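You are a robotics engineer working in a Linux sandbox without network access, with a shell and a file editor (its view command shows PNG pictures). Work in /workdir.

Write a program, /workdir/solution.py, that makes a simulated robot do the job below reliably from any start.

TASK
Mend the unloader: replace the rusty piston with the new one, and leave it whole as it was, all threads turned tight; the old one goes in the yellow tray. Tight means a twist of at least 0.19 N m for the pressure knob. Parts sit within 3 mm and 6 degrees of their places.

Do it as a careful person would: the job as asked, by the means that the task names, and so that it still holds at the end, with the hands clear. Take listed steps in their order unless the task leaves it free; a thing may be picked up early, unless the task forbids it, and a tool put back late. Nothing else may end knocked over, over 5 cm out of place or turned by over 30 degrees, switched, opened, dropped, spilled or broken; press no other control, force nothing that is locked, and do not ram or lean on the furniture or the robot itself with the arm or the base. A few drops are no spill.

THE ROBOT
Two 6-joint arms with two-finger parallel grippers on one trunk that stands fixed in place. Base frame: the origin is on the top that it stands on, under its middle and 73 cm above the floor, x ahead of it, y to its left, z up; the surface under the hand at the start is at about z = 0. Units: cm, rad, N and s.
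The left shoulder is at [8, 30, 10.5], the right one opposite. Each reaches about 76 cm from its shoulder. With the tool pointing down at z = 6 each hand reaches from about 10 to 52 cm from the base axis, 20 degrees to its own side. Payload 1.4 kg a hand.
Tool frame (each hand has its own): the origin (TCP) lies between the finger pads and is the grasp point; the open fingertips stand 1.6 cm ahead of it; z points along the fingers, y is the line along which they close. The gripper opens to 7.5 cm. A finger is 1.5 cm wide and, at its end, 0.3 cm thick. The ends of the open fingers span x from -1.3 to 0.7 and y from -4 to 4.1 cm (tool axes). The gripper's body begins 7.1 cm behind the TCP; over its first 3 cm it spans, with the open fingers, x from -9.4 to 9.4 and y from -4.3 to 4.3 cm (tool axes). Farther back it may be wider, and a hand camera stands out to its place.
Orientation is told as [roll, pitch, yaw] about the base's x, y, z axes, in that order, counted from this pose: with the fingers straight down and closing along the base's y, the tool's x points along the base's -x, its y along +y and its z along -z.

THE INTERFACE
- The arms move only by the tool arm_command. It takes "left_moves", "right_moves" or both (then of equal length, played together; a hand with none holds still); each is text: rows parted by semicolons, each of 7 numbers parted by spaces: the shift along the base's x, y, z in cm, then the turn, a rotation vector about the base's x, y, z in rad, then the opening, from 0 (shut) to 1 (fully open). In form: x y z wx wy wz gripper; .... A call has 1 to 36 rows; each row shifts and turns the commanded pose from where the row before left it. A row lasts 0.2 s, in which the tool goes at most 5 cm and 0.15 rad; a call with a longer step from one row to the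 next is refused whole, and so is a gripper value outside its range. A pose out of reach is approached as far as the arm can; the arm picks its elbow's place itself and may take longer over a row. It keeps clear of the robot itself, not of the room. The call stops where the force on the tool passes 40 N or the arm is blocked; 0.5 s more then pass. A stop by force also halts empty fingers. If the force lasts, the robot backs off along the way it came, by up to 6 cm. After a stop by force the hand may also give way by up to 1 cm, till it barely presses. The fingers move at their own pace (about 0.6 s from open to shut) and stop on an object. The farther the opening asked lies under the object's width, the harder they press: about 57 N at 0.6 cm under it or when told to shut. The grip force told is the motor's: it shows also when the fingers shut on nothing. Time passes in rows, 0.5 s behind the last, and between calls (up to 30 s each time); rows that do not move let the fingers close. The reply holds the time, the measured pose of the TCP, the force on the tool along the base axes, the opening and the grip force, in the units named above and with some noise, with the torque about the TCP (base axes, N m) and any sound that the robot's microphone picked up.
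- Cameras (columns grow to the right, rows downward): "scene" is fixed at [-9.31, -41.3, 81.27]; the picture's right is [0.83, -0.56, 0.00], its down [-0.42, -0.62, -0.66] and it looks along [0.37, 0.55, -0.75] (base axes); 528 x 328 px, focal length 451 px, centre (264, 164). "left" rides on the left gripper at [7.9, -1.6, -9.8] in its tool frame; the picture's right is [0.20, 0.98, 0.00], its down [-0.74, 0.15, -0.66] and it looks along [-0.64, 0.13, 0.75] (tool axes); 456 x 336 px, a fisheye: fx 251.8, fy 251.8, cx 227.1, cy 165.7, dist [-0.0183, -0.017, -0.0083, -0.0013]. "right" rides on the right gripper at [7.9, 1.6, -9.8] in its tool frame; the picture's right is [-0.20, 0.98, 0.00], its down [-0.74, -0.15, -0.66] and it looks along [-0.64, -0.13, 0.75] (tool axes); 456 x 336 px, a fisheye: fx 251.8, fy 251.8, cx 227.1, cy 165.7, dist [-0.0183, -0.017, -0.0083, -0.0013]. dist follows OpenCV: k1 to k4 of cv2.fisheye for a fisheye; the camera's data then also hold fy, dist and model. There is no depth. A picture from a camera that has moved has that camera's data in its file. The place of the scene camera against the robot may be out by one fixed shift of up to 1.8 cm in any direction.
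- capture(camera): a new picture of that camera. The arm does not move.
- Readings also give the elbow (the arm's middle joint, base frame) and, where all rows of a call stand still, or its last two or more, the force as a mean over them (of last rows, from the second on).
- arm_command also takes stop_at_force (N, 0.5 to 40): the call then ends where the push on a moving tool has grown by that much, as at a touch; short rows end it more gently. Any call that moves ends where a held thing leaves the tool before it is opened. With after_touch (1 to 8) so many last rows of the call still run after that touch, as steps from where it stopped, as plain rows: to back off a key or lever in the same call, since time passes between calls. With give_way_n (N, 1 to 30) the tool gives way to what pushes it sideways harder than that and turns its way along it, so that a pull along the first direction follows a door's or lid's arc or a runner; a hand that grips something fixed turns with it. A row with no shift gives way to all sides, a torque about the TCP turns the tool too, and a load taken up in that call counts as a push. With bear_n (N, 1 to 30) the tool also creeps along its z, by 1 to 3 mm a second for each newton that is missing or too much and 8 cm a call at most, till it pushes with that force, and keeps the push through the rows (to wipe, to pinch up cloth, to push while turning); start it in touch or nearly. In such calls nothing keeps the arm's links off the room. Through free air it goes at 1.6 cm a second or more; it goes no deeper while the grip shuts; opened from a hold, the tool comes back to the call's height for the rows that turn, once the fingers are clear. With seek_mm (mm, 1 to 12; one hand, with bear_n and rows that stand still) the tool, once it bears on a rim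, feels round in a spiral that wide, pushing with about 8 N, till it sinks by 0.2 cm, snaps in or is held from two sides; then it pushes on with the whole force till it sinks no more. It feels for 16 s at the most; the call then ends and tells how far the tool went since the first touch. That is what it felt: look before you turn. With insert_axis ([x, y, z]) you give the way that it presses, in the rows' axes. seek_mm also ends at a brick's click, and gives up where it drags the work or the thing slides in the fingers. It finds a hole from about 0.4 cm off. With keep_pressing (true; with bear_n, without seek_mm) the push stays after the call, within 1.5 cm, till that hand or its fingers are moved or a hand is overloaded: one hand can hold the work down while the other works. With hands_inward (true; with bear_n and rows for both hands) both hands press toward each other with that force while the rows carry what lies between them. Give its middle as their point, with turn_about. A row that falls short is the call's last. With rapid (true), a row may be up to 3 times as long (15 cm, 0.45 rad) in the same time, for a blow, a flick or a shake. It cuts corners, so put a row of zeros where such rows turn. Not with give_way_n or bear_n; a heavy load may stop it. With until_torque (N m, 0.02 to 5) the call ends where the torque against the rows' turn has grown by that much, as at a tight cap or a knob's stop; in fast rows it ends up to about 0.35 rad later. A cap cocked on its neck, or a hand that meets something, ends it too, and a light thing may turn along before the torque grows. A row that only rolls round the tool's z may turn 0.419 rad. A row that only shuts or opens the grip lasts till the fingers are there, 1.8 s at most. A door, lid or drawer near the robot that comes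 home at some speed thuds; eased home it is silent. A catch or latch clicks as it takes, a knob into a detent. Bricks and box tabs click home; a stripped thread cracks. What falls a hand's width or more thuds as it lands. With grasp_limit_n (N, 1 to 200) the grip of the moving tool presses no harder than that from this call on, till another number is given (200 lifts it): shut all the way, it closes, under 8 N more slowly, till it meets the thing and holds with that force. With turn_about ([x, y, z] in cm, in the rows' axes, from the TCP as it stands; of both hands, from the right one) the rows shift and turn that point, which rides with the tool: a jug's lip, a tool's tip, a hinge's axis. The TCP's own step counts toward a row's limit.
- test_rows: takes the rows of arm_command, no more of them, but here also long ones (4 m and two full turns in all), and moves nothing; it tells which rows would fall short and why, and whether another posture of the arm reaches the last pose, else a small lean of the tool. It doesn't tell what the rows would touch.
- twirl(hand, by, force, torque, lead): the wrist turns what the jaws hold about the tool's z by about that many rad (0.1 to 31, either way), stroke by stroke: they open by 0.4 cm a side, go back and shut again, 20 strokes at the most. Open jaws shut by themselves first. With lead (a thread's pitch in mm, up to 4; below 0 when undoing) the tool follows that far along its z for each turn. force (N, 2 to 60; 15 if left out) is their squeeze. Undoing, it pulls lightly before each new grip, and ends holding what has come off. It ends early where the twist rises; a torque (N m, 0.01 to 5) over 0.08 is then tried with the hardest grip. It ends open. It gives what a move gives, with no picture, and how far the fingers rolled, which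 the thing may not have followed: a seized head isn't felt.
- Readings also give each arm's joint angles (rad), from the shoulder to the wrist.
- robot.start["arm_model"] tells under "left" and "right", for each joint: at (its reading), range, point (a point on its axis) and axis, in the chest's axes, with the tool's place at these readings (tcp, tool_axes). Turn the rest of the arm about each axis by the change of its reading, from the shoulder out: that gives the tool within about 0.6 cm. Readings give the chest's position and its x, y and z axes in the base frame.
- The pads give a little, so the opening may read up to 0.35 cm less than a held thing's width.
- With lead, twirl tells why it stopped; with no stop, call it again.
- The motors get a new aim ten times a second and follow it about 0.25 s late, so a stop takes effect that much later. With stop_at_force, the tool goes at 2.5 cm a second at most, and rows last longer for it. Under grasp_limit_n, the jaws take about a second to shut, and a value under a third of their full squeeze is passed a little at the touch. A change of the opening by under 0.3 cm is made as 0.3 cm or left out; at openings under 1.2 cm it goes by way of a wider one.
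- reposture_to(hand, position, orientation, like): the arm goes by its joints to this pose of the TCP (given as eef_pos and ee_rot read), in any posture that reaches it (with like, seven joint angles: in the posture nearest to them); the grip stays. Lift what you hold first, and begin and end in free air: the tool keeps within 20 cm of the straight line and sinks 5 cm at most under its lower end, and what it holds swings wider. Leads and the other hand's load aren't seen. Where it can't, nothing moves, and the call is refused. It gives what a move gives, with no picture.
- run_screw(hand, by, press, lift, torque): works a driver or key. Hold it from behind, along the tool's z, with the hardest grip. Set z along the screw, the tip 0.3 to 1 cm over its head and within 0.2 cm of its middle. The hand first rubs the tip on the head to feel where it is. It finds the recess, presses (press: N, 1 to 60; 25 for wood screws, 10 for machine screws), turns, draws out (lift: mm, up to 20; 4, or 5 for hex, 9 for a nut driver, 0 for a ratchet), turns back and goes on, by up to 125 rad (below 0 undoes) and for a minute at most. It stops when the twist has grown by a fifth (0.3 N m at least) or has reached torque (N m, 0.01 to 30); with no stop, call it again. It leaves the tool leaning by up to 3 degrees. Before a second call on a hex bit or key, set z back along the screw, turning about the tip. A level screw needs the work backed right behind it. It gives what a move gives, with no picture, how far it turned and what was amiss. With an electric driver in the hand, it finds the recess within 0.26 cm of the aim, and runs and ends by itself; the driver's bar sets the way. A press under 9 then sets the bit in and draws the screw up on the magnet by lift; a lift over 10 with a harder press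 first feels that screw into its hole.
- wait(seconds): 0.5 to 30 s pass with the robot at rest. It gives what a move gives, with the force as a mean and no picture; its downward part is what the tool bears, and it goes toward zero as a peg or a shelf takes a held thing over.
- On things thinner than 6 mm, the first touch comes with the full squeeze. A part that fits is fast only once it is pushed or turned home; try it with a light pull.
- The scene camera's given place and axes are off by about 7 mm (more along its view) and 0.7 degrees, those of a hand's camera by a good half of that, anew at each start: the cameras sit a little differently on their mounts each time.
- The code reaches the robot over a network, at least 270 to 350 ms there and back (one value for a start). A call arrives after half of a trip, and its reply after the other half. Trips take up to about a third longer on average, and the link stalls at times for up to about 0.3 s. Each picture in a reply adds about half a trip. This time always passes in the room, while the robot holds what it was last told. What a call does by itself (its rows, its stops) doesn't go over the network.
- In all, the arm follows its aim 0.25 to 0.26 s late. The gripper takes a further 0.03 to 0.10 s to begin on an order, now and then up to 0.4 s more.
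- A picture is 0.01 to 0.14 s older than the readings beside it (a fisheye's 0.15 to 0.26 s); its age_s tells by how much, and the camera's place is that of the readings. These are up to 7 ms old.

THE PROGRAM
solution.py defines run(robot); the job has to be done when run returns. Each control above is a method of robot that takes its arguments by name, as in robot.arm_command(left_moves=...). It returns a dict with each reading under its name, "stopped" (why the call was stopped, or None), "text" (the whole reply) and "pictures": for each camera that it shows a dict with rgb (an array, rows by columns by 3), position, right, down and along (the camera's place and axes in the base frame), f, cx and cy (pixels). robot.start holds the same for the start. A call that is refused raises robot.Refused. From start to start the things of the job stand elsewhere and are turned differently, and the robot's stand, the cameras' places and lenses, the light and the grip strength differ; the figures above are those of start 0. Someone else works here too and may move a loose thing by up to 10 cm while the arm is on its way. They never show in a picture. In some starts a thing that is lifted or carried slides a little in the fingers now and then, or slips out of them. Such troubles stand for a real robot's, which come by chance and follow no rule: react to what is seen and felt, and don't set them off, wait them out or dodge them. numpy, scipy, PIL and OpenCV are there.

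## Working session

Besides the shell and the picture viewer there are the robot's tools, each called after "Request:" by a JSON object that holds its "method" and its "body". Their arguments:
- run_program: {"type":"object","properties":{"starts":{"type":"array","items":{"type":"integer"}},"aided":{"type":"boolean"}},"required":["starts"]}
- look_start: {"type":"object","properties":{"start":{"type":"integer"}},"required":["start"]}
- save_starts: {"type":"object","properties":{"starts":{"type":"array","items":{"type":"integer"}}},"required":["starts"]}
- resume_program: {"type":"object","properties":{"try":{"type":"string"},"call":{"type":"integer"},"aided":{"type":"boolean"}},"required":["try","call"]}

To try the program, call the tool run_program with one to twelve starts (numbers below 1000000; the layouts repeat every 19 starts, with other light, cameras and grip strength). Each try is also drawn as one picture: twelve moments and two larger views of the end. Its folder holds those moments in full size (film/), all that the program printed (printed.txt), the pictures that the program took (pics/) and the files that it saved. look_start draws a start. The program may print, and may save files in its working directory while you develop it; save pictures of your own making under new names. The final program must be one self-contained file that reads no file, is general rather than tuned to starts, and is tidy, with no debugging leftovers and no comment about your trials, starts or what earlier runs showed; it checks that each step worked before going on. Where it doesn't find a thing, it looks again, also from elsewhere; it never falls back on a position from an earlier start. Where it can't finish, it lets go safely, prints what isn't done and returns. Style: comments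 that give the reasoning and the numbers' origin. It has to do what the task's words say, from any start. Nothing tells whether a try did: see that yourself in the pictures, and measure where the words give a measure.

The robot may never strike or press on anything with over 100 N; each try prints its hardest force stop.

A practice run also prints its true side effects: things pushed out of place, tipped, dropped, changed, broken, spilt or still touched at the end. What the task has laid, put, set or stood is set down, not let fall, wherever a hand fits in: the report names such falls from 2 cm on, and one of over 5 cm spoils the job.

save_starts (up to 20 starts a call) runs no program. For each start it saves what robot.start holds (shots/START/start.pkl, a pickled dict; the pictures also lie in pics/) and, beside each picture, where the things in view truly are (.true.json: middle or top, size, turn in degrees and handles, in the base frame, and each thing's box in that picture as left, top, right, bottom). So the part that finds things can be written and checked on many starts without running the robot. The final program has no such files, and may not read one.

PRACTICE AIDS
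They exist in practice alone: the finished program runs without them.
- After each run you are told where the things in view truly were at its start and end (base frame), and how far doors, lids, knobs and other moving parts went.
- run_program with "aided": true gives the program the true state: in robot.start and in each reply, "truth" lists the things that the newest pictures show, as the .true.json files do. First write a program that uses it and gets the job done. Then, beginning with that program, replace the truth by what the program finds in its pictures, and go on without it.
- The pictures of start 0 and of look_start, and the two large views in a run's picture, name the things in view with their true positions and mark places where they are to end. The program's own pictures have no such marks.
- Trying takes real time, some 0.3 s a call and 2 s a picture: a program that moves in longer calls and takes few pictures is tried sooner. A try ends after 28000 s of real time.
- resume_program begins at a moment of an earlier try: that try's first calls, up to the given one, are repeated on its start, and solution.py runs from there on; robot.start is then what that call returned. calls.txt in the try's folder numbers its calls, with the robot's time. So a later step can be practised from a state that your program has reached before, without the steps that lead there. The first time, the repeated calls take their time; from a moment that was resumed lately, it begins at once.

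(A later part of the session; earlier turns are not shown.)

```bash
cd /workdir && cat src/10_basics.py src/20_view.py
```

```text
"""Replace the rusty piston of the unloader valve and put the valve together again.

From the bottom up the valve is: body, piston, guide, spring, knob (see its leaflet).
Only the knob has a thread; the other parts lie loose under it.

The joint readings are degrees off and the parts fit within 2 mm, so each arm is
first calibrated on the valve with its own camera. After that every grasp and every
fit is aimed by a close picture, ended by touch and checked before the next step.

Lengths are in cm and angles in rad, in the base frame unless a comment says otherwise.
Sizes of things were measured in calibrated close pictures and by the grip's opening.
"""
from collections import namedtuple
from contextlib import suppress
from copy import copy
from dataclasses import dataclass
from itertools import chain, islice, product

import cv2
import numpy as np
from scipy.optimize import least_squares
from scipy.spatial.transform import Rotation


class Failed(Exception):
    """The job cannot go on."""


class Blocked(Failed):
    """A hand does not get where it should."""


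class Lost(Exception):
    """A part has left the fingers, or is not where it was thought to be. Tells where that was."""


# ---------------------------------------------------------------------------- geometry

X, Y, UP = np.eye(3)
TOOL_DOWN = np.diag([-1.0, 1.0, -1.0])  # the tool's axes at roll = pitch = yaw = 0


def turn(vector):
    """The matrix of a rotation vector."""
    return cv2.Rodrigues(np.asarray(vector, float))[0]


def turn_of(matrix):
    """The rotation vector of a matrix."""
    return cv2.Rodrigues(matrix)[0].ravel()


def length(vectors):
    return np.linalg.norm(vectors, axis=-1)


def unit(vectors):
    return vectors / (length(vectors)[..., None] + 1e-12)


def at(place, z):
    """The point over or under a place at height z."""
    return np.array([place[0], place[1], z], float)


def apart(a, b):
    """The level distance between places."""
    return length(np.asarray(a)[..., :2] - np.asarray(b)[..., :2])


def wrapped(angle, period=2 * np.pi):
    return (angle + period / 2) % period - period / 2


def heading(angle):
    return np.stack([np.cos(angle), np.sin(angle), np.zeros_like(angle)], -1)


def direction(vector):
    return np.arctan2(vector[1], vector[0])


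def grid(xs, ys, zs=(0.0,)):
    return np.stack(np.meshgrid(xs, ys, zs, indexing="ij"), -1).reshape(-1, 3).astype(float)


def span(half, step):
    """Evenly spaced values from -half to half."""
    return np.linspace(-half, half, 2 * round(half / step) + 1)


@dataclass
class Solid:
    """A stack of cylinders, each (radius, from, to) along an axis that starts at the foot."""

    sections: tuple
    foot: np.ndarray
    axis: np.ndarray

    @property
    def middle(self):
        return self.foot + max(high for _, _, high in self.sections) / 2 * self.axis

    @property
    def tilt(self):
        return np.arccos(np.clip(self.axis[2], -1, 1))

    def in_axes(self, position, axes):
        return Solid(self.sections, (self.foot - position) @ axes, self.axis @ axes)

    def from_axes(self, position, axes):
        return Solid(self.sections, position + axes @ self.foot, axes @ self.axis)

    def extent(self, direction):
        """How far it reaches from its middle along a direction."""
        cosine = self.axis @ direction
        return (self.foot - self.middle) @ direction + max(
            end * cosine + radius * np.sqrt(max(1 - cosine ** 2, 0)) for radius, *ends in self.sections for end in ends)

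    def _split(self, vectors):
        along = vectors @ self.axis
        return along, vectors - along[..., None] * self.axis

    def distance(self, points):
        """How far each point lies outside (below 0: inside)."""
        along, across = self._split(points - self.foot)
        gaps = []
        for radius, low, high in self.sections:
            out = np.stack([length(across) - radius, np.maximum(low - along, along - high)], -1)
            gaps.append(length(np.maximum(out, 0)) + np.minimum(out.max(-1), 0))
        return np.min(gaps, 0)

    def crosses(self, eye, points, margin=0.0, beyond=False):
        """Which sight lines meet the solid before their point (with beyond: anywhere)."""
        eye_along, eye_across = self._split(eye - self.foot)
        along, across = self._split(points - eye)
        along = np.where(abs(along) < 1e-9, 1e-9, along)
        nearest = -(across @ eye_across) / (length(across) ** 2 + 1e-12)
        met = np.zeros(along.shape, bool)
        for radius, low, high in self.sections:
            a, b = (low - margin - eye_along) / along, (high + margin - eye_along) / along
            first = np.maximum(np.minimum(a, b), 0)
            last = np.minimum(np.maximum(a, b), np.inf if beyond else 1)
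            gap = length(eye_across + np.clip(nearest, first, last)[..., None] * across)
            met |= (first < last) & (gap < radius + margin)
        return met

    def skin(self):
        """Points on the rims, enough to keep the solid clear of other things."""
        side = unit(np.cross(self.axis, X if abs(self.axis[0]) < 0.7 else Y))
        ring = heading(np.arange(12) * np.pi / 6) @ [side, np.cross(self.axis, side), self.axis]
        return np.vstack([self.foot + end * self.axis + radius * ring
                          for radius, *ends in self.sections for end in ends])


# -------------------------------------------------------------------------- the things

# Picture layers. A thing is higher in its layer than what lies round it. STEEL is the
# brightness with either sign, since polished steel mirrors whatever is near.
BRIGHT, DARK, RED, BLUE, YELLOW, GREEN, STEEL = range(7)


SPARE = 1.3  # what the open fingers leave on each side of a part


@dataclass(eq=False)
class Part:
    name: str
    sections: tuple  # cylinders (radius, from, to), counted from the foot
    layer: int  # the layer that its outline shows in
    marks: tuple  # circles on it, (radius, height, layer): the layer is higher above or within
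    tint: float  # its blue layer over its bright one
    sure: float  # the contrast from which an outline counts as the part
    tilts: tuple  # the angles from upright at which it can lie after a fall
    width: float  # what the grip reads on it
    hold: float  # height of the TCP over the foot in a grasp from above
    pinch: float  # how far from the foot a leaning hand takes it
    seat: float  # height of the foot when it sits in the valve
    entry: float  # height of the foot where the tightest fit begins
    clear: float  # height of the foot from which it is free to move sideways
    band: tuple = None  # a green ring round it: radius, from, to
    reversible: bool = False  # both ends are alike
    place: str = "valve"  # or "bench" (which takes in the tray), or "hand"
    solid: Solid = None  # where it is, if known and not in a hand

    @property
    def height(self):
        return max(high for _, _, high in self.sections)

    @property
    def opening(self):
        return 2 * (max(radius for radius, _, _ in self.sections) + SPARE)

    def placed(self, foot, axis=UP):
        return Solid(self.sections, np.asarray(foot, float), np.asarray(axis, float))

    def about(self, middle, axis):
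        return self.placed(middle - self.height / 2 * axis, axis)


PISTON = ((0.89, 0.0, 1.15), (0.57, 1.15, 4.3))
DISC_RADIUS, DISC_HEIGHT = 1.107, 5.95  # the red disc on the knob, over the knob's foot
NECK_TOP = 5.6
KNOB_SEAT = 4.4  # the knob's foot when it is screwed home
THREAD_TRAVEL, THREAD_PITCH = 0.6, 0.15
THREAD_TURN = 2 * np.pi * THREAD_TRAVEL / THREAD_PITCH  # four turns


def make_parts():
    """Knob, spring, guide, rusty piston and new piston.

    The fingertips stand 1.6 cm ahead of the TCP. The holds keep them 0.25 cm over the
    valve's neck (piston, guide), over the guide (spring) and 0.9 cm over the foot (knob).
    """
    piston = dict(sections=PISTON, tilts=(1.66,), width=1.1, hold=4.45, pinch=3.1,
                  seat=3.0, entry=NECK_TOP, clear=NECK_TOP)
    # The new piston mirrors the bench. What shows of it is its dark green O-ring and
    # the light on its chamfers.
    glints = ((0.89, 0.25, GREEN), (0.89, 0.36, DARK), (0.89, 0.82, BRIGHT), (0.89, 1.14, BRIGHT),
              (0.63, 1.15, DARK), (0.58, 4.17, BRIGHT), (0.48, 4.3, DARK))
    return (
        Part("knob", ((2.24, 0.0, 5.7), (1.8, 5.7, DISC_HEIGHT)), DARK, ((DISC_RADIUS, DISC_HEIGHT, RED),),
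             tint=0.0, sure=0.55, tilts=(np.pi / 2, np.pi), width=4.4, hold=2.5, pinch=3.8,
             seat=KNOB_SEAT + THREAD_TRAVEL, entry=NECK_TOP, clear=9.7),
        Part("spring", ((1.21, 0.0, 2.95), (1.27, 0.17, 2.83)), BLUE, ((0.92, 2.95, DARK),),
             tint=0.7, sure=0.45, tilts=(np.pi / 2,), width=2.55, hold=2.3, pinch=1.9,
             seat=6.5, entry=6.9, clear=7.4, reversible=True),
        Part("guide", ((0.95, 0.0, 0.7), (1.475, 0.7, 1.57), (0.85, 1.57, 1.95)), BRIGHT,
             ((0.61, 0.0, DARK), (1.475, 1.48, BRIGHT), (0.61, 1.95, DARK)),
             tint=-0.1, sure=0.5, tilts=(0.93, np.pi / 2, np.pi), width=2.88, hold=2.65, pinch=1.2,
             seat=4.8, entry=7.4, clear=7.4),
        Part("rusty piston", layer=DARK, marks=(), tint=-0.7, sure=0.5, **piston),
        Part("new piston", layer=STEEL, marks=glints, tint=0.0, sure=0.25, band=(0.89, 0.36, 0.72),
             place="bench", **piston),
    )


PLATE_HALF, PLATE_TOP = (3.215, 5.617), 0.3
WASHER_AT, WASHER_RADIUS = (2.2, 4.5, 0.515), 0.576
TRAY_HALF, TRAY_FLOOR, TRAY_RIM = (5.0, 6.5), 0.4, 2.2


@dataclass
class Valve:
    """The valve's body, bolted to the bench. Its ports lie along its own y."""

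    foot: np.ndarray
    yaw: float

    @property
    def axes(self):
        return turn(self.yaw * UP)

    def solids(self):
        ports = Solid(((1.35, -4.8, 4.8),), at(self.foot, 2.0), self.axes[:, 1])
        return [ports, Solid(((2.75, 0.6, 3.7), (2.1, 3.7, 4.4), (1.7, 4.4, NECK_TOP)), self.foot, UP)]


# ---------------------------------------------------------------------------- the hand

FULL_OPENING = 7.5
FINGERTIP = 1.6
# A finger's outline as its own camera sees it, in tool axes, with y counted from its pad:
# down the outer front edge, round the tip and back along the pad's rear edge.
FINGER_OUTLINE = np.array([
    [0.79, 2.14, -4.9], [0.8, 1.35, -3.0], [0.77, 0.66, -1.29], [0.74, 0.46, 0.0],
    [0.7, 0.21, 1.52], [0.56, -0.01, 1.59], [-0.43, -0.03, 1.54], [-1.76, -0.03, 0.0],
    [-3.05, 0.05, -1.5], [-4.37, 0.14, -3.0]])
HEEL_X, HEEL_Z = -9.4, -4.6  # where that rear edge ends, as the other hand's camera shows


def finger_section(z):
    """The rear edge (tool x) and the thickness of a finger, a wedge that flares to its heel, at tool z."""
    rear = np.interp(z, (HEEL_Z, -3.9, -3.0, FINGERTIP), (HEEL_X, -6.5, -4.4, -0.45))
    return rear, np.interp(z, FINGER_OUTLINE[:5, 2], FINGER_OUTLINE[:5, 1])


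def inside_hand(points, opening, margin):
    """Which points, in tool axes, lie within the fingers or the gripper's body."""
    x, y, z = np.moveaxis(points, -1, 0)
    rear, thickness = finger_section(z)
    out = abs(y) - opening / 2
    finger = ((z < FINGERTIP + margin) & (rear - margin < x) & (x < 0.8 + margin)
              & (-margin < out) & (out < thickness + margin))
    return finger | ((z < -5.0) & (x < 1.5) & (abs(y) < 7.0))


def hand_points(opening):
    """Points on the hand's skin in tool axes; the body's box is that of the robot's data."""
    points = []
    for z in (*np.linspace(FINGERTIP, HEEL_Z, 9), -5.8):
        rear, thickness = finger_section(z)
        pads = opening / 2 + np.array([0.0, thickness])
        points.append(grid(np.linspace(rear, 0.8, 2 + int(-rear)), np.r_[pads, -pads], [z]))
    points.append(grid(span(9.4, 1.2), span(4.3, 1.1), [-7.1]))
    points.append(grid([0.0, 9.4], span(4.3, 2.0), [-9.0, -11.0]))  # the camera
    points.append(grid([-9.4, 0.0], span(4.3, 2.0), np.arange(-9.0, -22.0, -2.0)))  # the wrist
    return np.vstack(points)


def downward(pitch):
    """The way down in tool axes. With a pitch over 0 the camera's side is the low one."""
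    return np.array([np.sin(pitch), 0.0, np.cos(pitch)])


def finger_depth(pitch):
    return (FINGER_OUTLINE @ downward(pitch)).max()


def least_height(pitch):
    """How high the TCP has to stay over a floor, for the sake of the fingertips, the heels and the camera."""
    corners = np.array([[HEEL_X, 0.0, HEEL_Z], [9.4, 0.0, -7.1]])
    return max(finger_depth(pitch) + 0.15, (corners @ downward(pitch)).max() + 0.5)


def landing(part, load):
    """The tool's pitch for setting a load (a Solid in tool axes) down, and the tilt that it then has.

    That is the most upright of its resting tilts that the hand can give it. None of the
    parts tips over from 0.2 rad, so that much may be left for it to rock the rest of the way.
    """
    upright, by_its_ends = np.arctan2(-load.axis[0], -load.axis[2]), abs(load.axis[1]) > 0.5
    for tilt, lacking in product((0.0, *part.tilts), (0.0, 0.1, 0.2)):
        pitch = upright - np.sign(upright) * (tilt + lacking)
        depth = load.middle @ downward(pitch) + load.extent(downward(pitch))
        if not by_its_ends and abs(pitch) < 0.9 and depth > least_height(pitch) - 0.1:
            return pitch, tilt
    return 0.0, part.tilts[0]


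# ---------------------------------------------------------------------------- pictures

# Points along edges, the direction out of the thing at each, and the layer to look in.
Outline = namedtuple("Outline", "points outward layers")
# The shift and turn that bring an outline onto its edges, the share of its points that
# found one, and the information matrix of the six numbers.
Fit = namedtuple("Fit", "shift turn share information")


def outline_of(points, outward, layer):
    return Outline(points, np.broadcast_to(outward, points.shape), np.full(len(points), layer))


def joined(outlines):
    return Outline(*map(np.concatenate, zip(*outlines)))


def kept(outline, keep):
    return Outline(*(column[keep] for column in outline))


def picture_axes(picture):
    columns = np.array([picture["right"], picture["down"], picture["along"]]).T
    return Rotation.from_matrix(columns).as_matrix()


class View:
    """A picture and the camera that took it; a hand's camera also knows its mount and grip."""

    def __init__(self, picture, mount=None, opening=None):
        self.rgb = np.asarray(picture["rgb"], np.float32)
        self.size = np.array(self.rgb.shape[1::-1])
        self.focal = np.array([picture["f"], picture.get("fy", picture["f"])])
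        self.centre = np.array([picture["cx"], picture["cy"]])
        self.dist = picture["dist"] if picture.get("model") == "fisheye" else None
        self.eye, self.axes = np.array(picture["position"], float), picture_axes(picture)
        self.mount, self.opening = mount, opening
        self.set_colours(np.median(self.rgb, (0, 1)))

    def set_colours(self, grey):
        """Make the layers, in units of the bench's grey, which takes out light and cast."""
        red, green, blue = np.moveaxis(cv2.GaussianBlur(self.rgb, (0, 0), 0.6) / (grey + 1), -1, 0)
        bright = (red + green + blue) / 3
        faint_green = 5 * cv2.GaussianBlur(green - (red + blue) / 2, (0, 0), 0.8)  # for the O-ring
        self.layers = np.array([bright, -bright, red - (green + blue) / 2, blue - (red + green) / 2,
                                (red + green) / 2 - blue, faint_green, bright], np.float32)

    def _lens(self, angle):
        return 1 + sum(k * angle ** (2 * n + 2) for n, k in enumerate(self.dist))

    def project(self, points):
        local = (points - self.eye) @ self.axes
        if self.dist is None:
            scale = 1 / np.maximum(local[..., 2], 1e-6)
        else:
            radius = length(local[..., :2]) + 1e-12
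            angle = np.minimum(np.arctan2(radius, local[..., 2]), 1.3)  # the lens ends sooner
            scale = angle * self._lens(angle) / radius
        return self.centre + self.focal * local[..., :2] * scale[..., None]

    def rays(self, pixels):
        flat = (pixels - self.centre) / self.focal
        angle = radius = length(flat)[..., None]
        if self.dist is None:
            angle = np.arctan(radius)
        else:
            for _ in range(8):
                angle = radius / self._lens(np.minimum(angle, 1.3))
        return np.concatenate([unit(flat) * np.sin(angle), np.cos(angle)], -1) @ self.axes.T

    def on_level(self, pixels, z):
        """Where the pixels' rays meet the level plane at height z."""
        rays = self.rays(pixels)
        return self.eye + rays * (z - self.eye[2]) / np.minimum(rays[..., 2:], -1e-6)

    def sample(self, layers, pixels):
        """Layer values at an array of pixels with two leading axes."""
        u, v = np.moveaxis(np.clip(pixels, 1, self.size - 2), -1, 0)
        stack = self.layers.reshape(-1, self.size[0])
        return cv2.remap(stack, np.float32(u), np.float32(v + layers * self.size[1]), cv2.INTER_CUBIC)

    def value(self, layer, points):
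        """A layer's values where a list of points shows."""
        pixels = self.project(points).reshape(-1, 2)
        padded = np.resize(pixels, (len(pixels) // 1000 + 1, 1000, 2))
        return self.sample(layer, padded).ravel()[:len(pixels)].reshape(points.shape[:-1])

    def sees(self, points, solids=(), margin=0.15):
        """Which points are in the picture and hidden by neither the hand nor the solids."""
        pixels = self.project(points)
        seen = ((pixels > 3) & (pixels < self.size - 4)).all(-1)
        if self.dist is not None:
            seen &= length(pixels - self.centre) < 0.49 * self.size[0]  # the fisheye's circle
        if self.mount is not None:
            eye, axes = self.mount
            lines = (points[seen] - self.eye) @ self.axes @ axes.T
            # The hand lies between 5 and 15 cm from its camera.
            steps = np.minimum(np.arange(5.0, 15.1, 0.4), length(lines)[:, None] - 2 * margin)
            along = eye + unit(lines)[:, None] * steps[..., None]
            seen[seen] = ~inside_hand(along, self.opening, margin).any(1)
        for solid in solids:
            seen &= ~solid.crosses(self.eye, points, margin)
        return seen

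    def edges(self, outline):
        """An outline's pixels and their outward normals in the picture."""
        pixels = self.project(outline.points)
        rays = unit(outline.points - self.eye)
        return pixels, unit(self.project(outline.points + 0.01 * np.cross(
            rays, np.cross(outline.outward, rays))) - pixels)


def squared_to_sight(points, tangents, outward, eye):
    """The direction out of an edge that is square both to the edge and to the sight line."""
    normals = unit(np.cross(tangents, points - eye))
    return normals * np.where((normals * outward).sum(-1) < 0, -1, 1)[:, None]


def circle_outline(centre, axis, radius, layer, eye, count):
    side = unit(np.cross(axis, centre - eye) + 1e-6 * X)
    spokes = heading((np.arange(count) + 0.5) * 2 * np.pi / count) @ [side, np.cross(axis, side), axis]
    points = centre + radius * spokes
    return outline_of(points, squared_to_sight(points, np.cross(axis, spokes), spokes, eye), layer)


def contrast(view, outline, pixels, normals, gap, free=None):
    """For each row of pixels, how well it parts the inside from the outside, from -1 to 1.

    Each point counts up to a step of 0.2 greys, so that a few strong edges cannot win.
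    With a mask, only free pixels count; a row may lose a third of its points unpunished.
    """
    steps = (view.sample(outline.layers, pixels - gap * normals)
             - view.sample(outline.layers, pixels + gap * normals))
    steps = np.clip(np.where(outline.layers == STEEL, abs(steps), steps) / 0.2, -1, 1)
    if free is None:
        return steps.mean(1)
    counts = cv2.remap(free, np.float32(pixels), None, cv2.INTER_NEAREST)
    return (steps * counts).sum(1) / np.maximum(counts.sum(1), 0.67 * steps.shape[1])


def contrast_in_place(view, outline, free=None):
    pixels, normals = view.edges(outline)
    return contrast(view, outline, pixels[None], normals, 1.3, free)[0]


def strongest_edges(view, layers, pixels, normals, reach):
    """Offset along its normal (pixels) and strength of the best edge near each pixel."""
    offsets = span(reach + 1, 0.5)
    line = pixels[:, None] + offsets[:, None] * normals[:, None]
    aside = normals[:, None, ::-1] * [1, -1]
    profile = np.mean([view.sample(layers[:, None], line + k * aside) for k in (-1, 0, 1)], 0)
    fall = profile[:, :-2] - profile[:, 2:]
    fall = np.where(layers[:, None] == STEEL, abs(fall), fall)
    best = 1 + np.argmax(fall[:, 1:-1] * np.exp(-0.5 * (offsets[2:-2] / reach) ** 2), 1)
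    before, peak, after = (fall[np.arange(len(best)), best + k] for k in (-1, 0, 1))
    fraction = 0.5 * (before - after) / np.minimum(before - 2 * peak + after, -1e-9)
    return offsets[best + 1] + 0.5 * np.clip(fraction, -1, 1), peak


def fit_outline(view, outline, pivot, sigma, axes=np.eye(3), reaches=(5, 3, 2, 2)):
    """Move an outline rigidly onto the picture's edges.

    sigma is the doubt in its shift along and its turn about the given axes through the pivot.
    """
    prior = np.diag(1 / np.square(sigma))
    move, information = np.zeros(6), np.zeros((6, 6))
    if len(outline.points) < 10:
        return Fit(move[:3], np.eye(3), 0.0, information)

    def moved():
        spin = turn(axes @ move[3:])
        points = (outline.points - pivot) @ spin.T + pivot + axes @ move[:3]
        return Outline(points, outline.outward @ spin.T, outline.layers)

    for reach in reaches:
        pixels, normals = view.edges(moved())
        offsets, strength = strongest_edges(view, outline.layers, pixels, normals, reach)
        targets = pixels + offsets[:, None] * normals
        # Grain alone makes falls of about 0.015 greys a pixel; from 0.07 on an edge is sure.
        trust = np.clip((strength - 0.015) / 0.055, 0, 1)
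        for _ in range(4):
            points = moved().points
            misses = [((view.project(points + nudge) - targets) * normals).sum(1)
                      for nudge in np.vstack([np.zeros(3), 1e-3 * np.eye(3)])]
            miss, slopes = misses[0], (np.array(misses[1:]) - misses[0]).T / 1e-3
            jacobian = np.hstack([slopes @ axes, np.cross(points - pivot, slopes) @ axes])
            # Neighbouring points share their errors, so each counts as good to 0.6 pixel only.
            weights = trust / (1 + (4 * miss / reach) ** 2) / 0.6 ** 2
            information = jacobian.T @ (jacobian * weights[:, None])
            move -= np.linalg.solve(information + prior, jacobian.T @ (weights * miss) + prior @ move)
    share = np.mean((abs(miss) < 0.8) & (trust > 0.1))
    return Fit(axes @ move[:3], turn(axes @ move[3:]), share, information)


def shifted_onto_edges(view, outline, shifts, gap):
    """The outline at the best of the given shifts, and that shift."""
    pixels = view.project(outline.points + shifts[:, None])
    shift = shifts[np.argmax(contrast(view, outline, pixels, view.edges(outline)[1], gap))]
    return outline._replace(points=outline.points + shift), shift


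def measure_mount(view, nominal):
    """The camera's true place and axes in the tool frame, from its view of the open fingers."""
    view.eye, view.axes = nominal
    share = (np.arange(7) + 0.5)[:, None, None] / 7
    runs = np.diff(FINGER_OUTLINE, axis=0)
    points = (FINGER_OUTLINE[:-1] + share * runs).reshape(-1, 3) + view.opening / 2 * Y
    fingers = []
    for side in (1, -1):
        corners, tangents = points * [1, side, 1], np.tile(runs, (7, 1)) * [1, side, 1]
        fingers.append(outline_of(corners, side * unit(np.cross(corners - view.eye, tangents)), DARK))
    # The mount is off by about 4 mm and 0.4 degrees, by the robot's data.
    shifts = grid(span(0.96, 0.12), span(0.7, 0.1), span(0.96, 0.12))
    outline, shift = shifted_onto_edges(view, joined(fingers), shifts, 2.5)
    fit = fit_outline(view, outline, view.eye + shift, [0.4] * 3 + [0.005] * 3, reaches=(4, 3, 2, 2))
    if fit.share < 0.6:
        return None
    return view.eye - fit.turn.T @ (shift + fit.shift), fit.turn.T @ view.axes
```

```bash
cd /workdir && cat src/30_find.py src/40_arm.py
```

```text
# ------------------------------------------------------------------------ finding things

DISC_TOP = KNOB_SEAT + DISC_HEIGHT


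def plate_outline(valve, eye):
    """The dark foot plate's edge and its four bright washers."""
    outlines = []
    for across, along in ((0, 1), (1, 0)):
        for side in (1, -1):
            outward = side * valve.axes[:, across]
            # The far edge shows by its top, the near one by its bottom.
            z = PLATE_TOP if (eye - valve.foot) @ outward < PLATE_HALF[across] else 0.0
            points = (at(valve.foot, z) + PLATE_HALF[across] * outward
                      + span(PLATE_HALF[along] - 0.3, 0.36)[:, None] * valve.axes[:, along])
            outlines.append(outline_of(
                points, squared_to_sight(points, valve.axes[:, along], outward, eye), DARK))
    for corner in grid([1, -1], [1, -1], [1]):
        centre = valve.foot + valve.axes @ (corner * WASHER_AT)
        outlines.append(circle_outline(centre, UP, WASHER_RADIUS, BRIGHT, eye, 8))
    return joined(outlines)


def visible(view, outline, solids):
    return kept(outline, view.sees(outline.points, solids))


def is_red(redness, greenness, brightness):
    """The knob's red, as against the orange of the tray's shaded wall."""
    return (redness > 0.55 * brightness + 0.2) & (greenness < -redness)


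def red_discs(view):
    """Places of red spots on black that are as large as the disc of a screwed-on knob would be there."""
    red = is_red(*view.layers[[RED, GREEN, BRIGHT]])
    _, _, stats, centres = cv2.connectedComponentsWithStats(red.astype(np.uint8))
    discs, ring = [], heading(np.arange(16) * np.pi / 8)
    for area, centre in zip(stats[1:, cv2.CC_STAT_AREA], centres[1:]):
        top = view.on_level(centre, DISC_TOP)
        expected = cv2.contourArea(np.float32(view.project(top + DISC_RADIUS * ring))) + 1
        if area > 15 and 0.55 < area / expected < 1.9 and np.median(view.value(BRIGHT, top + 1.7 * ring)) < 0.7:
            discs.append(top)
    return discs


def find_valve(view, knob):
    """The valve with its knob on, anywhere within the arms' reach, or None.

    It is a red disc over brass ports on a dark plate. The leaflet's printed valves are flat,
    so their ports and plates are not where a sight line expects them.
    """
    best, best_score = None, 0.55
    shifts = grid(span(1.6, 0.2), span(1.6, 0.2))  # a camera that is 6 degrees off sees the plate 1 cm off
    for top, yaw in product(red_discs(view), span(np.pi / 2, 0.035)):
        valve, solids = Valve(at(top, 0.0), yaw), [knob.placed(at(top, KNOB_SEAT))]
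        outline = visible(view, plate_outline(valve, view.eye), valve.solids() + solids)
        outline = kept(outline, outline.layers == DARK)
        if not (8 < top[0] < 50 and abs(top[1]) < 30) or len(outline.points) < 25:
            continue
        scores = contrast(view, outline, view.project(outline.points + shifts[:, None]), view.edges(outline)[1], 1.5)
        ports = valve.foot + shifts[np.argmax(scores)] + grid([-0.5, 0.5], span(3.6, 0.6), [2.0]) @ valve.axes.T
        ports = ports[view.sees(ports, solids)]
        brass = view.value(YELLOW, ports) > 0.4 * view.value(BRIGHT, ports)
        if scores.max() > best_score and brass.sum() > 0.5 * len(brass):
            best, best_score = valve, scores.max()
    return best


def move_camera(view, pivot, shift, spin):
    """Move the camera so that a thing that seemed shifted and turned about a pivot no longer does."""
    view.eye = pivot + spin.T @ (view.eye - pivot - shift)
    view.axes = spin.T @ view.axes


def anchor_on_knob(view, valve):
    """Shift a camera that is some cm off till the knob's disc is in its place. True if that was seen."""
    top = at(valve.foot, DISC_TOP)
    discs = [disc for disc in red_discs(view) if apart(disc, top) < 6]
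    if discs:
        move_camera(view, top, min(discs, key=lambda disc: apart(disc, top)) - top, np.eye(3))
    return bool(discs)


def swing_onto_plate(view, valve, solids):
    """Turn an anchored camera about the disc till the plate is about in its place. True if that shows."""
    top, outline = at(valve.foot, DISC_TOP), visible(view, plate_outline(valve, view.eye), solids)
    if len(outline.points) < 30:
        return False
    # The robot's data allow 6 degrees (0.1 rad); the valve's yaw is only rough so far.
    spins = np.array([turn(vector) for vector in grid(span(0.12, 0.015), span(0.12, 0.015), span(0.16, 0.02))])
    rows = view.project((outline.points - top) @ spins.transpose(0, 2, 1) + top)
    scores = contrast(view, outline, rows, view.edges(outline)[1], 2.0)
    move_camera(view, top, np.zeros(3), spins[np.argmax(scores)])
    return True


def sight_valve(view, valve, solids, sigma, with_disc=False):
    """Correct the view's camera on the valve. Gives the last fit's information, or None."""
    pivot = at(valve.foot, NECK_TOP)
    outline = visible(view, plate_outline(valve, view.eye), solids)
    if len(outline.points) < 30:
        return None
    if with_disc:
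        disc = circle_outline(at(valve.foot, DISC_TOP), UP, DISC_RADIUS, RED, view.eye, 36)
        outline = joined([outline, visible(view, disc, ())])
    fit = fit_outline(view, outline, pivot, np.repeat(sigma, 3), reaches=(5, 4, 3, 2, 2))
    if fit.share < 0.65:
        return None
    move_camera(view, pivot, fit.shift, fit.turn)
    return fit.information


def part_outline(part, solid, eye, step=0.22):
    """The silhouette of a part, and the marks on its top if that faces the camera."""
    across = np.cross(solid.axis, np.cross(eye - solid.foot, solid.axis))
    facing = unit(across)
    outlines = []
    for radius, low, high in solid.sections:
        for end in (low, high):
            rim = circle_outline(solid.foot + end * solid.axis, solid.axis, radius, part.layer,
                                 eye, 2 * round(np.pi * radius / step))
            # Out of the cylinder is away from its middle, also where a rim is seen edge-on.
            away = rim.points - solid.foot - (low + high) / 2 * solid.axis
            outlines.append(rim._replace(outward=rim.outward * np.sign((rim.outward * away).sum(1))[:, None]))
        cosine = radius / max(length(across), radius)
        for side in (1, -1):
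            spoke = cosine * facing + side * np.sqrt(1 - cosine ** 2) * np.cross(solid.axis, facing)
            heights = np.arange(low + step / 2, high, step)[:, None]
            outlines.append(outline_of(solid.foot + heights * solid.axis + radius * spoke, spoke, part.layer))
    outline = joined(outlines)
    outlines = [kept(outline, ~solid.crosses(eye, outline.points + 0.04 * outline.outward, beyond=True))]
    if part.band and solid.tilt > 0.5:  # the light falls on it otherwise, but its ring shows well
        radius, low, high = part.band
        spokes = heading(span(1.3, step / 3)) @ [facing, np.cross(solid.axis, facing), solid.axis]
        for end, outward in ((low, -solid.axis), (high, solid.axis)):
            points = solid.foot + end * solid.axis + radius * spokes
            normals = squared_to_sight(points, np.cross(solid.axis, spokes), outward, eye)
            outlines.append(outline_of(points, normals, GREEN))
        return joined(outlines)
    for radius, height, layer in part.marks:
        centre = solid.foot + height * solid.axis
        mark = circle_outline(centre, solid.axis, radius, layer, eye, 2 * round(np.pi * radius / step))
        proud = mark.points + 0.02 * (unit(mark.points - centre) + (1 if height else -1) * solid.axis)
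        outlines.append(kept(mark, ~solid.crosses(eye, proud)))
    return joined(outlines)


def fit_part(view, part, solid, sigma, axes=np.eye(3), solids=(), reaches=(4, 3, 2, 2)):
    """The part moved onto its edges in the picture."""
    fit = fit_outline(view, visible(view, part_outline(part, solid, view.eye), solids),
                      solid.middle, sigma, axes, reaches)
    return part.about(solid.middle + fit.shift, fit.turn @ solid.axis)


# ----------------------------------------------------------------------------- the arms

NEAR_FOOT = 20.0  # nearer to its foot an arm may be in its own hand's way
TRANSIT = 7.0  # nothing travels lower, since the knob (6 cm) may have been moved into the way

# Where the hand's tip is (the TCP, or the foot of the part that it holds), how far the
# hand is turned from pointing away from its shoulder, and its tilt as a rotation vector.
Pose = namedtuple("Pose", "point spin tilt", defaults=[np.zeros(3)])
# A camera pose that the valve gave, how well it is known, and the joint angles read with it.
Sighting = namedtuple("Sighting", "eye axes whitening angles")


def lifted(pose, by):
    return pose._replace(point=pose.point + by * UP)


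class Arm:
    """One arm: its model, the model's calibration, and its moves in true coordinates."""

    def __init__(self, robot, side):
        self.robot, self.side = robot, side
        model = robot.start["arm_model"][side]
        chest = np.array(robot.start["chest position"])
        self.joints = [n for n, (low, high) in enumerate(model["range"]) if high > low]
        self.home, self.limits, points, axes = (
            np.array(model[key], float)[self.joints] for key in ("at", "range", "point", "axis"))
        self.limits[2, 0] = 0.62  # an elbow bent so far leaves a cm of reach for sag and friction
        self.pivots, self.hinges = points + chest, unit(axes)
        self.home_tool = (model["tcp"] + chest,
                          Rotation.from_matrix(np.transpose(model["tool_axes"])).as_matrix())
        self.base = self.pivots[0]

        self.other = None
        self.out = False  # only one arm is over the bench; the other keeps to its rest pose
        self.barred = []  # poses that the hand has failed to get to
        self.uncalibrate()
        self.empty()
        self.take_readings(robot.start)
        self.aim = self.read  # the commanded pose, in the readings' terms
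        self.trim = np.zeros(6)  # how far it has to lie off the wanted pose, for sag and friction
        self.grip = self.opening

        picture, (position, axes) = robot.start["pictures"][side], self.read
        self.told_mount = ((picture["position"] - position) @ axes, axes.T @ picture_axes(picture))
        self.mount, self.first_view = self.told_mount, View(picture)

    # --- model

    def forward(self, angles):
        """The tool's position and axes at these joint angles, and the Jacobian."""
        spin, shift, hinges, pivots = np.eye(3), np.zeros(3), [], []
        for hinge, pivot, angle in zip(self.hinges, self.pivots, angles - self.home):
            hinges.append(spin @ hinge)
            pivots.append(spin @ pivot + shift)
            spin = spin @ turn(hinge * angle)
            shift = pivots[-1] - spin @ pivot
        position = spin @ self.home_tool[0] + shift
        jacobian = np.hstack([np.cross(hinges, position - pivots), hinges]).T
        return position, spin @ self.home_tool[1], jacobian

    def inverse(self, position, axes):
        """The joint angles for a tool pose, and whether they reach it."""
        angles = self.home.copy()
        for joint, angle in ((0, self.bearing(position)), (5, self.spin_of(position, axes))):
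            angles[joint] += angle * np.sign(self.hinges[joint][2])
        for _ in range(25):
            now, now_axes, jacobian = self.forward(angles)
            error = np.r_[position - now, turn_of(axes @ now_axes.T)]
            if length(error[:3]) < 1e-3 and length(error[3:]) < 1e-4:
                return angles, True
            step = np.linalg.lstsq(jacobian, error, rcond=None)[0]
            angles += step * min(1, 0.5 / abs(step).max())
        return angles, False

    def bearing(self, point):
        return direction(point - self.base)

    def spin_of(self, point, axes):
        return wrapped(direction(np.cross(axes[:, 1], UP) - axes[:, 0]) - self.bearing(point))

    def tool(self, read=None):
        """The tool's true position and axes, now or at an earlier reading."""
        position, axes, _ = self.forward(self.inverse(*(read or self.read))[0] + self.offsets)
        return position + self.shift, axes

    def as_read(self, position, axes):
        """What the readings show when the tool truly is at this pose."""
        return self.forward(self.inverse(position - self.shift, axes)[0] - self.offsets)[:2]

    def uncalibrate(self):
        self.offsets, self.shift = np.zeros(6), np.zeros(3)  # the errors of the readings
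        self.sightings = []

    def calibrate(self, valve):
        """Find the joint offsets and the shift that explain all sightings of the valve."""
        pivot = at(valve.foot, NECK_TOP)
        # The wrist's joints carry the error of several degrees that the robot's data tell of.
        # The first joint also takes up the error in the valve's yaw.
        sigma = np.r_[np.radians([3.0, 0.5, 0.5, 4.0, 2.5, 2.5]), 4.0, 4.0, 4.0]

        def misses(scaled):
            errors, rows = scaled * sigma, [scaled]
            for sighting in self.sightings:
                position, axes, _ = self.forward(sighting.angles + errors[:6])
                spin = axes @ self.mount[1] @ sighting.axes.T
                seems = position + errors[6:] + axes @ self.mount[0] + spin @ (pivot - sighting.eye)
                rows.append(sighting.whitening @ np.r_[seems - pivot, turn_of(spin)])
            return np.concatenate(rows)

        result = least_squares(misses, np.r_[self.offsets, self.shift] / sigma, loss="soft_l1", f_scale=2.0)
        self.offsets, self.shift = np.split(result.x * sigma, [6])

    def rebase(self, valve):
        """The valve as this arm's readings place it, which beats the first picture's guess.

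        So the valve takes over the turn and the level shift that the calibration gave the arm.
        """
        way, yaw = valve.foot - self.tool()[0], -self.offsets[0] * self.hinges[0][2]
        self.offsets[0] = 0.0
        self.shift += at(self.read[0] - self.tool()[0], 0.0)
        return Valve(at(self.read[0] + turn(yaw * UP) @ way, 0.0), valve.yaw + yaw)

    def note_sighting(self, view, information):
        # Play in the joints leaves about 0.6 mm and 0.15 degrees that no offset explains.
        spread = np.linalg.inv(information + 1e-3 * np.eye(6)) + np.diag(np.repeat([0.06, 0.003], 3) ** 2)
        whitening = np.linalg.cholesky(np.linalg.inv(spread)).T
        self.sightings.append(Sighting(view.eye, view.axes, whitening, self.inverse(*self.read)[0]))

    # --- poses of the tip

    def empty(self):
        self.load, self.pitch, self.tip = None, 0.0, np.zeros(3)

    def hold(self, part, load):
        """Note the Solid in the fingers (tool axes).

        Poses now tell where its underside is, and count as untilted at the pitch for setting it down.
        """
        self.load, self.pitch = load, landing(part, load)[0]
        self.tip = load.middle + load.extent(downward(self.pitch)) * downward(self.pitch)

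    def tool_at(self, pose):
        axes = (turn(pose.tilt) @ turn((self.bearing(pose.point) + pose.spin) * UP)
                @ TOOL_DOWN @ turn(-self.pitch * Y))
        return pose.point - axes @ self.tip, axes

    def pose(self):
        position, axes = self.tool()
        point, axes = position + axes @ self.tip, axes @ turn(self.pitch * Y)
        tilt = unit(np.cross(axes[:, 2], UP)) * np.arccos(np.clip(-axes[2, 2], -1, 1))
        return Pose(point, self.spin_of(point, turn(-tilt) @ axes), tilt)

    def slack(self, pose):
        """How far the joints stay from their limits at a pose (below 0: out of reach)."""
        position, axes = self.tool_at(pose)
        angles, reached = self.inverse(position - self.shift, axes)
        angles -= self.offsets
        return min((angles - self.limits[:, 0]).min(), (self.limits[:, 1] - angles).min()) if reached else -0.15

    def leaned(self, pose, most):
        """The pose with the outward lean that it needs to be reached, or None beyond the most.

        The wrist cannot point the fingers straight down high above the bench or far out.
        """
        lean = 0.0
        while lean <= most:
            tried = pose._replace(tilt=pose.tilt + lean * np.cross(heading(self.bearing(pose.point)), UP))
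            lacking = 0.035 - self.slack(tried)
            if lacking <= 0:
                return tried
            lean += np.clip(0.7 * lacking, 0.008, 0.1)
        return None

    def path(self, start, end, step=2.5, lean=0.8, angle=0.13):
        """Poses, one for each row, along a line that bends only round the arm's foot; None if out of reach."""
        swing = end.spin + self.bearing(end.point) - start.spin - self.bearing(start.point)
        count = int(np.ceil(max(length(end.point - start.point) / step, 1,
                                np.hypot(swing, length(end.tilt - start.tilt)) / angle)))
        poses = []
        least = min(apart(start.point, self.base), apart(end.point, self.base), NEAR_FOOT)
        for share in np.arange(1, count + 1) / count:
            point, spin, tilt = (a + share * (b - a) for a, b in zip(start, end))
            point += max(least - apart(point, self.base), 0.0) * heading(self.bearing(point))
            poses.append(self.leaned(Pose(point, spin, tilt), lean))
            if poses[-1] is None:
                return None
        return poses

    def skin(self, pose, opening=None, slide=0.0):
        """Points on the hand and on what it holds, at a pose; also where that is if it slides down so far."""
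        position, axes = self.tool_at(pose)
        points = position + hand_points(self.opening if opening is None else opening) @ axes.T
        if self.load is None:
            return points
        load = self.load.from_axes(position, axes).skin()
        return np.vstack([points, load, load - slide * UP])

    @property
    def slide(self):
        """How far the load may slide down in the fingers and still be held: about half its height."""
        return 0.0 if self.load is None else self.load.extent(downward(self.pitch))

    def held(self):
        """The Solid in the fingers, in the base frame."""
        return self.load.from_axes(*self.tool())

    # --- commands

    def take_readings(self, reply):
        def reading(name):
            return np.array(reply[f"{self.side}_{name}"], float)

        self.read = reading("eef_pos"), Rotation.from_euler("xyz", reading("ee_rot")).as_matrix() @ TOOL_DOWN
        self.opening, self.twist = float(reading("opening")), reading("wrist_torque")[2]

    def moves(self, rows):
        return {f"{self.side}_moves": ";".join(
            " ".join(f"{number:.5f}" for number in [*row, self.grip / FULL_OPENING]) for row in rows)}

    def steps_to(self, poses):
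        """The shifts and turns that take the command through poses, and the command then."""
        steps, aim = [], self.aim
        for pose in poses:
            position, axes = self.as_read(*self.tool_at(pose))
            before, aim = aim, (position + self.trim[:3], turn(self.trim[3:]) @ axes)
            steps.append(np.r_[aim[0] - before[0], turn_of(aim[1] @ before[1].T)])
        return steps, aim

    def permits(self, pose):
        """Whether the hand can come down to a pose without meeting the robot itself; the robot knows."""
        if any(apart(pose.point, bar.point) < 2.0 and abs(pose.spin - bar.spin) < 0.2 for bar in self.barred):
            return False
        over = lifted(pose, max(TRANSIT + FINGERTIP - pose.point[2], 0.0))
        legs = [self.path(self.pose(), over, step=8.0, angle=0.5), self.path(over, pose, step=4.0)]
        if None in legs:
            return False
        answer = self.robot.test_rows(**self.moves(self.steps_to(chain(*legs))[0]))["text"]
        return ("robot's body" if self.other.out else "would meet") not in answer  # that one will make way

    def send(self, rows, **options):
        """Play rows of shifts and turns. False if they were stopped or fell short."""
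        for first in range(0, len(rows), 36):
            reply = self.robot.arm_command(**self.moves(rows[first:first + 36]), **options)
            self.take_readings(reply)
            whole = not reply["stopped"] and "out of reach" not in reply["text"]
            if not whole:
                self.aim = self.read  # the robot has done the same
            if self.load is not None and (self.opening < 0.5 or "left the tool" in reply["text"]):
                place = self.held().middle
                self.empty()
                raise Lost(place)
            if not whole:
                return False
        return True

    def follow(self, poses, **options):
        """Move through the poses, a row for each unless that would be too long."""
        rows, longest = [], np.array([4.5, 0.4 if options.get("rapid") else 0.145])
        steps, self.aim = self.steps_to(poses)
        for step in steps:
            count = 1 + int(max(length(step.reshape(2, 3)) / longest))
            rows += [step / count] * count
        return self.send(rows, **options)

    def error(self, pose):
        """The shift and the turn that the hand lacks to a pose."""
        now, (position, axes) = self.tool(), self.tool_at(pose)
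        return np.r_[position - now[0], turn_of(axes @ now[1].T)]

    def settle(self, pose, within, tries=5):
        """Trim the command until the tip is so near the pose; sticking joints need some tries."""
        for _ in range(tries):
            miss = self.pose().point - pose.point
            error = self.error(pose)
            if length(miss[:2]) < within and abs(miss[2]) < 1.3 * within and length(error[3:]) < 0.015:
                return
            unexplained = error - self.steps_to([pose])[0][0]
            self.trim = np.clip(self.trim + unexplained, *np.outer([-1, 1], np.repeat([1.5, 0.06], 3)))
            self.follow([pose])

    def set_grip(self, opening, expected=None):
        self.grip = opening
        for _ in range(2):  # the fingers are sometimes late
            self.send([np.zeros(6)])
            if abs(self.opening - (expected or opening)) < 0.22:
                return True
        return False

    def look(self):
        picture = self.robot.capture(camera=self.side)["pictures"][self.side]
        # A picture tells the tool's latest pose through the camera's place.
        axes = picture_axes(picture) @ self.told_mount[1].T
        self.read = picture["position"] - axes @ self.told_mount[0], axes
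        return self.placed(View(picture, self.mount, self.opening), self.tool())

    def view_from(self, pose):
        """A View that serves to tell what the camera would see from a pose."""
        view = self.placed(copy(self.first_view), self.tool_at(pose))
        view.opening = FULL_OPENING
        return view

    def placed(self, view, tool):
        view.mount = self.mount
        view.eye, view.axes = tool[0] + tool[1] @ self.mount[0], tool[1] @ self.mount[1]
        return view
```

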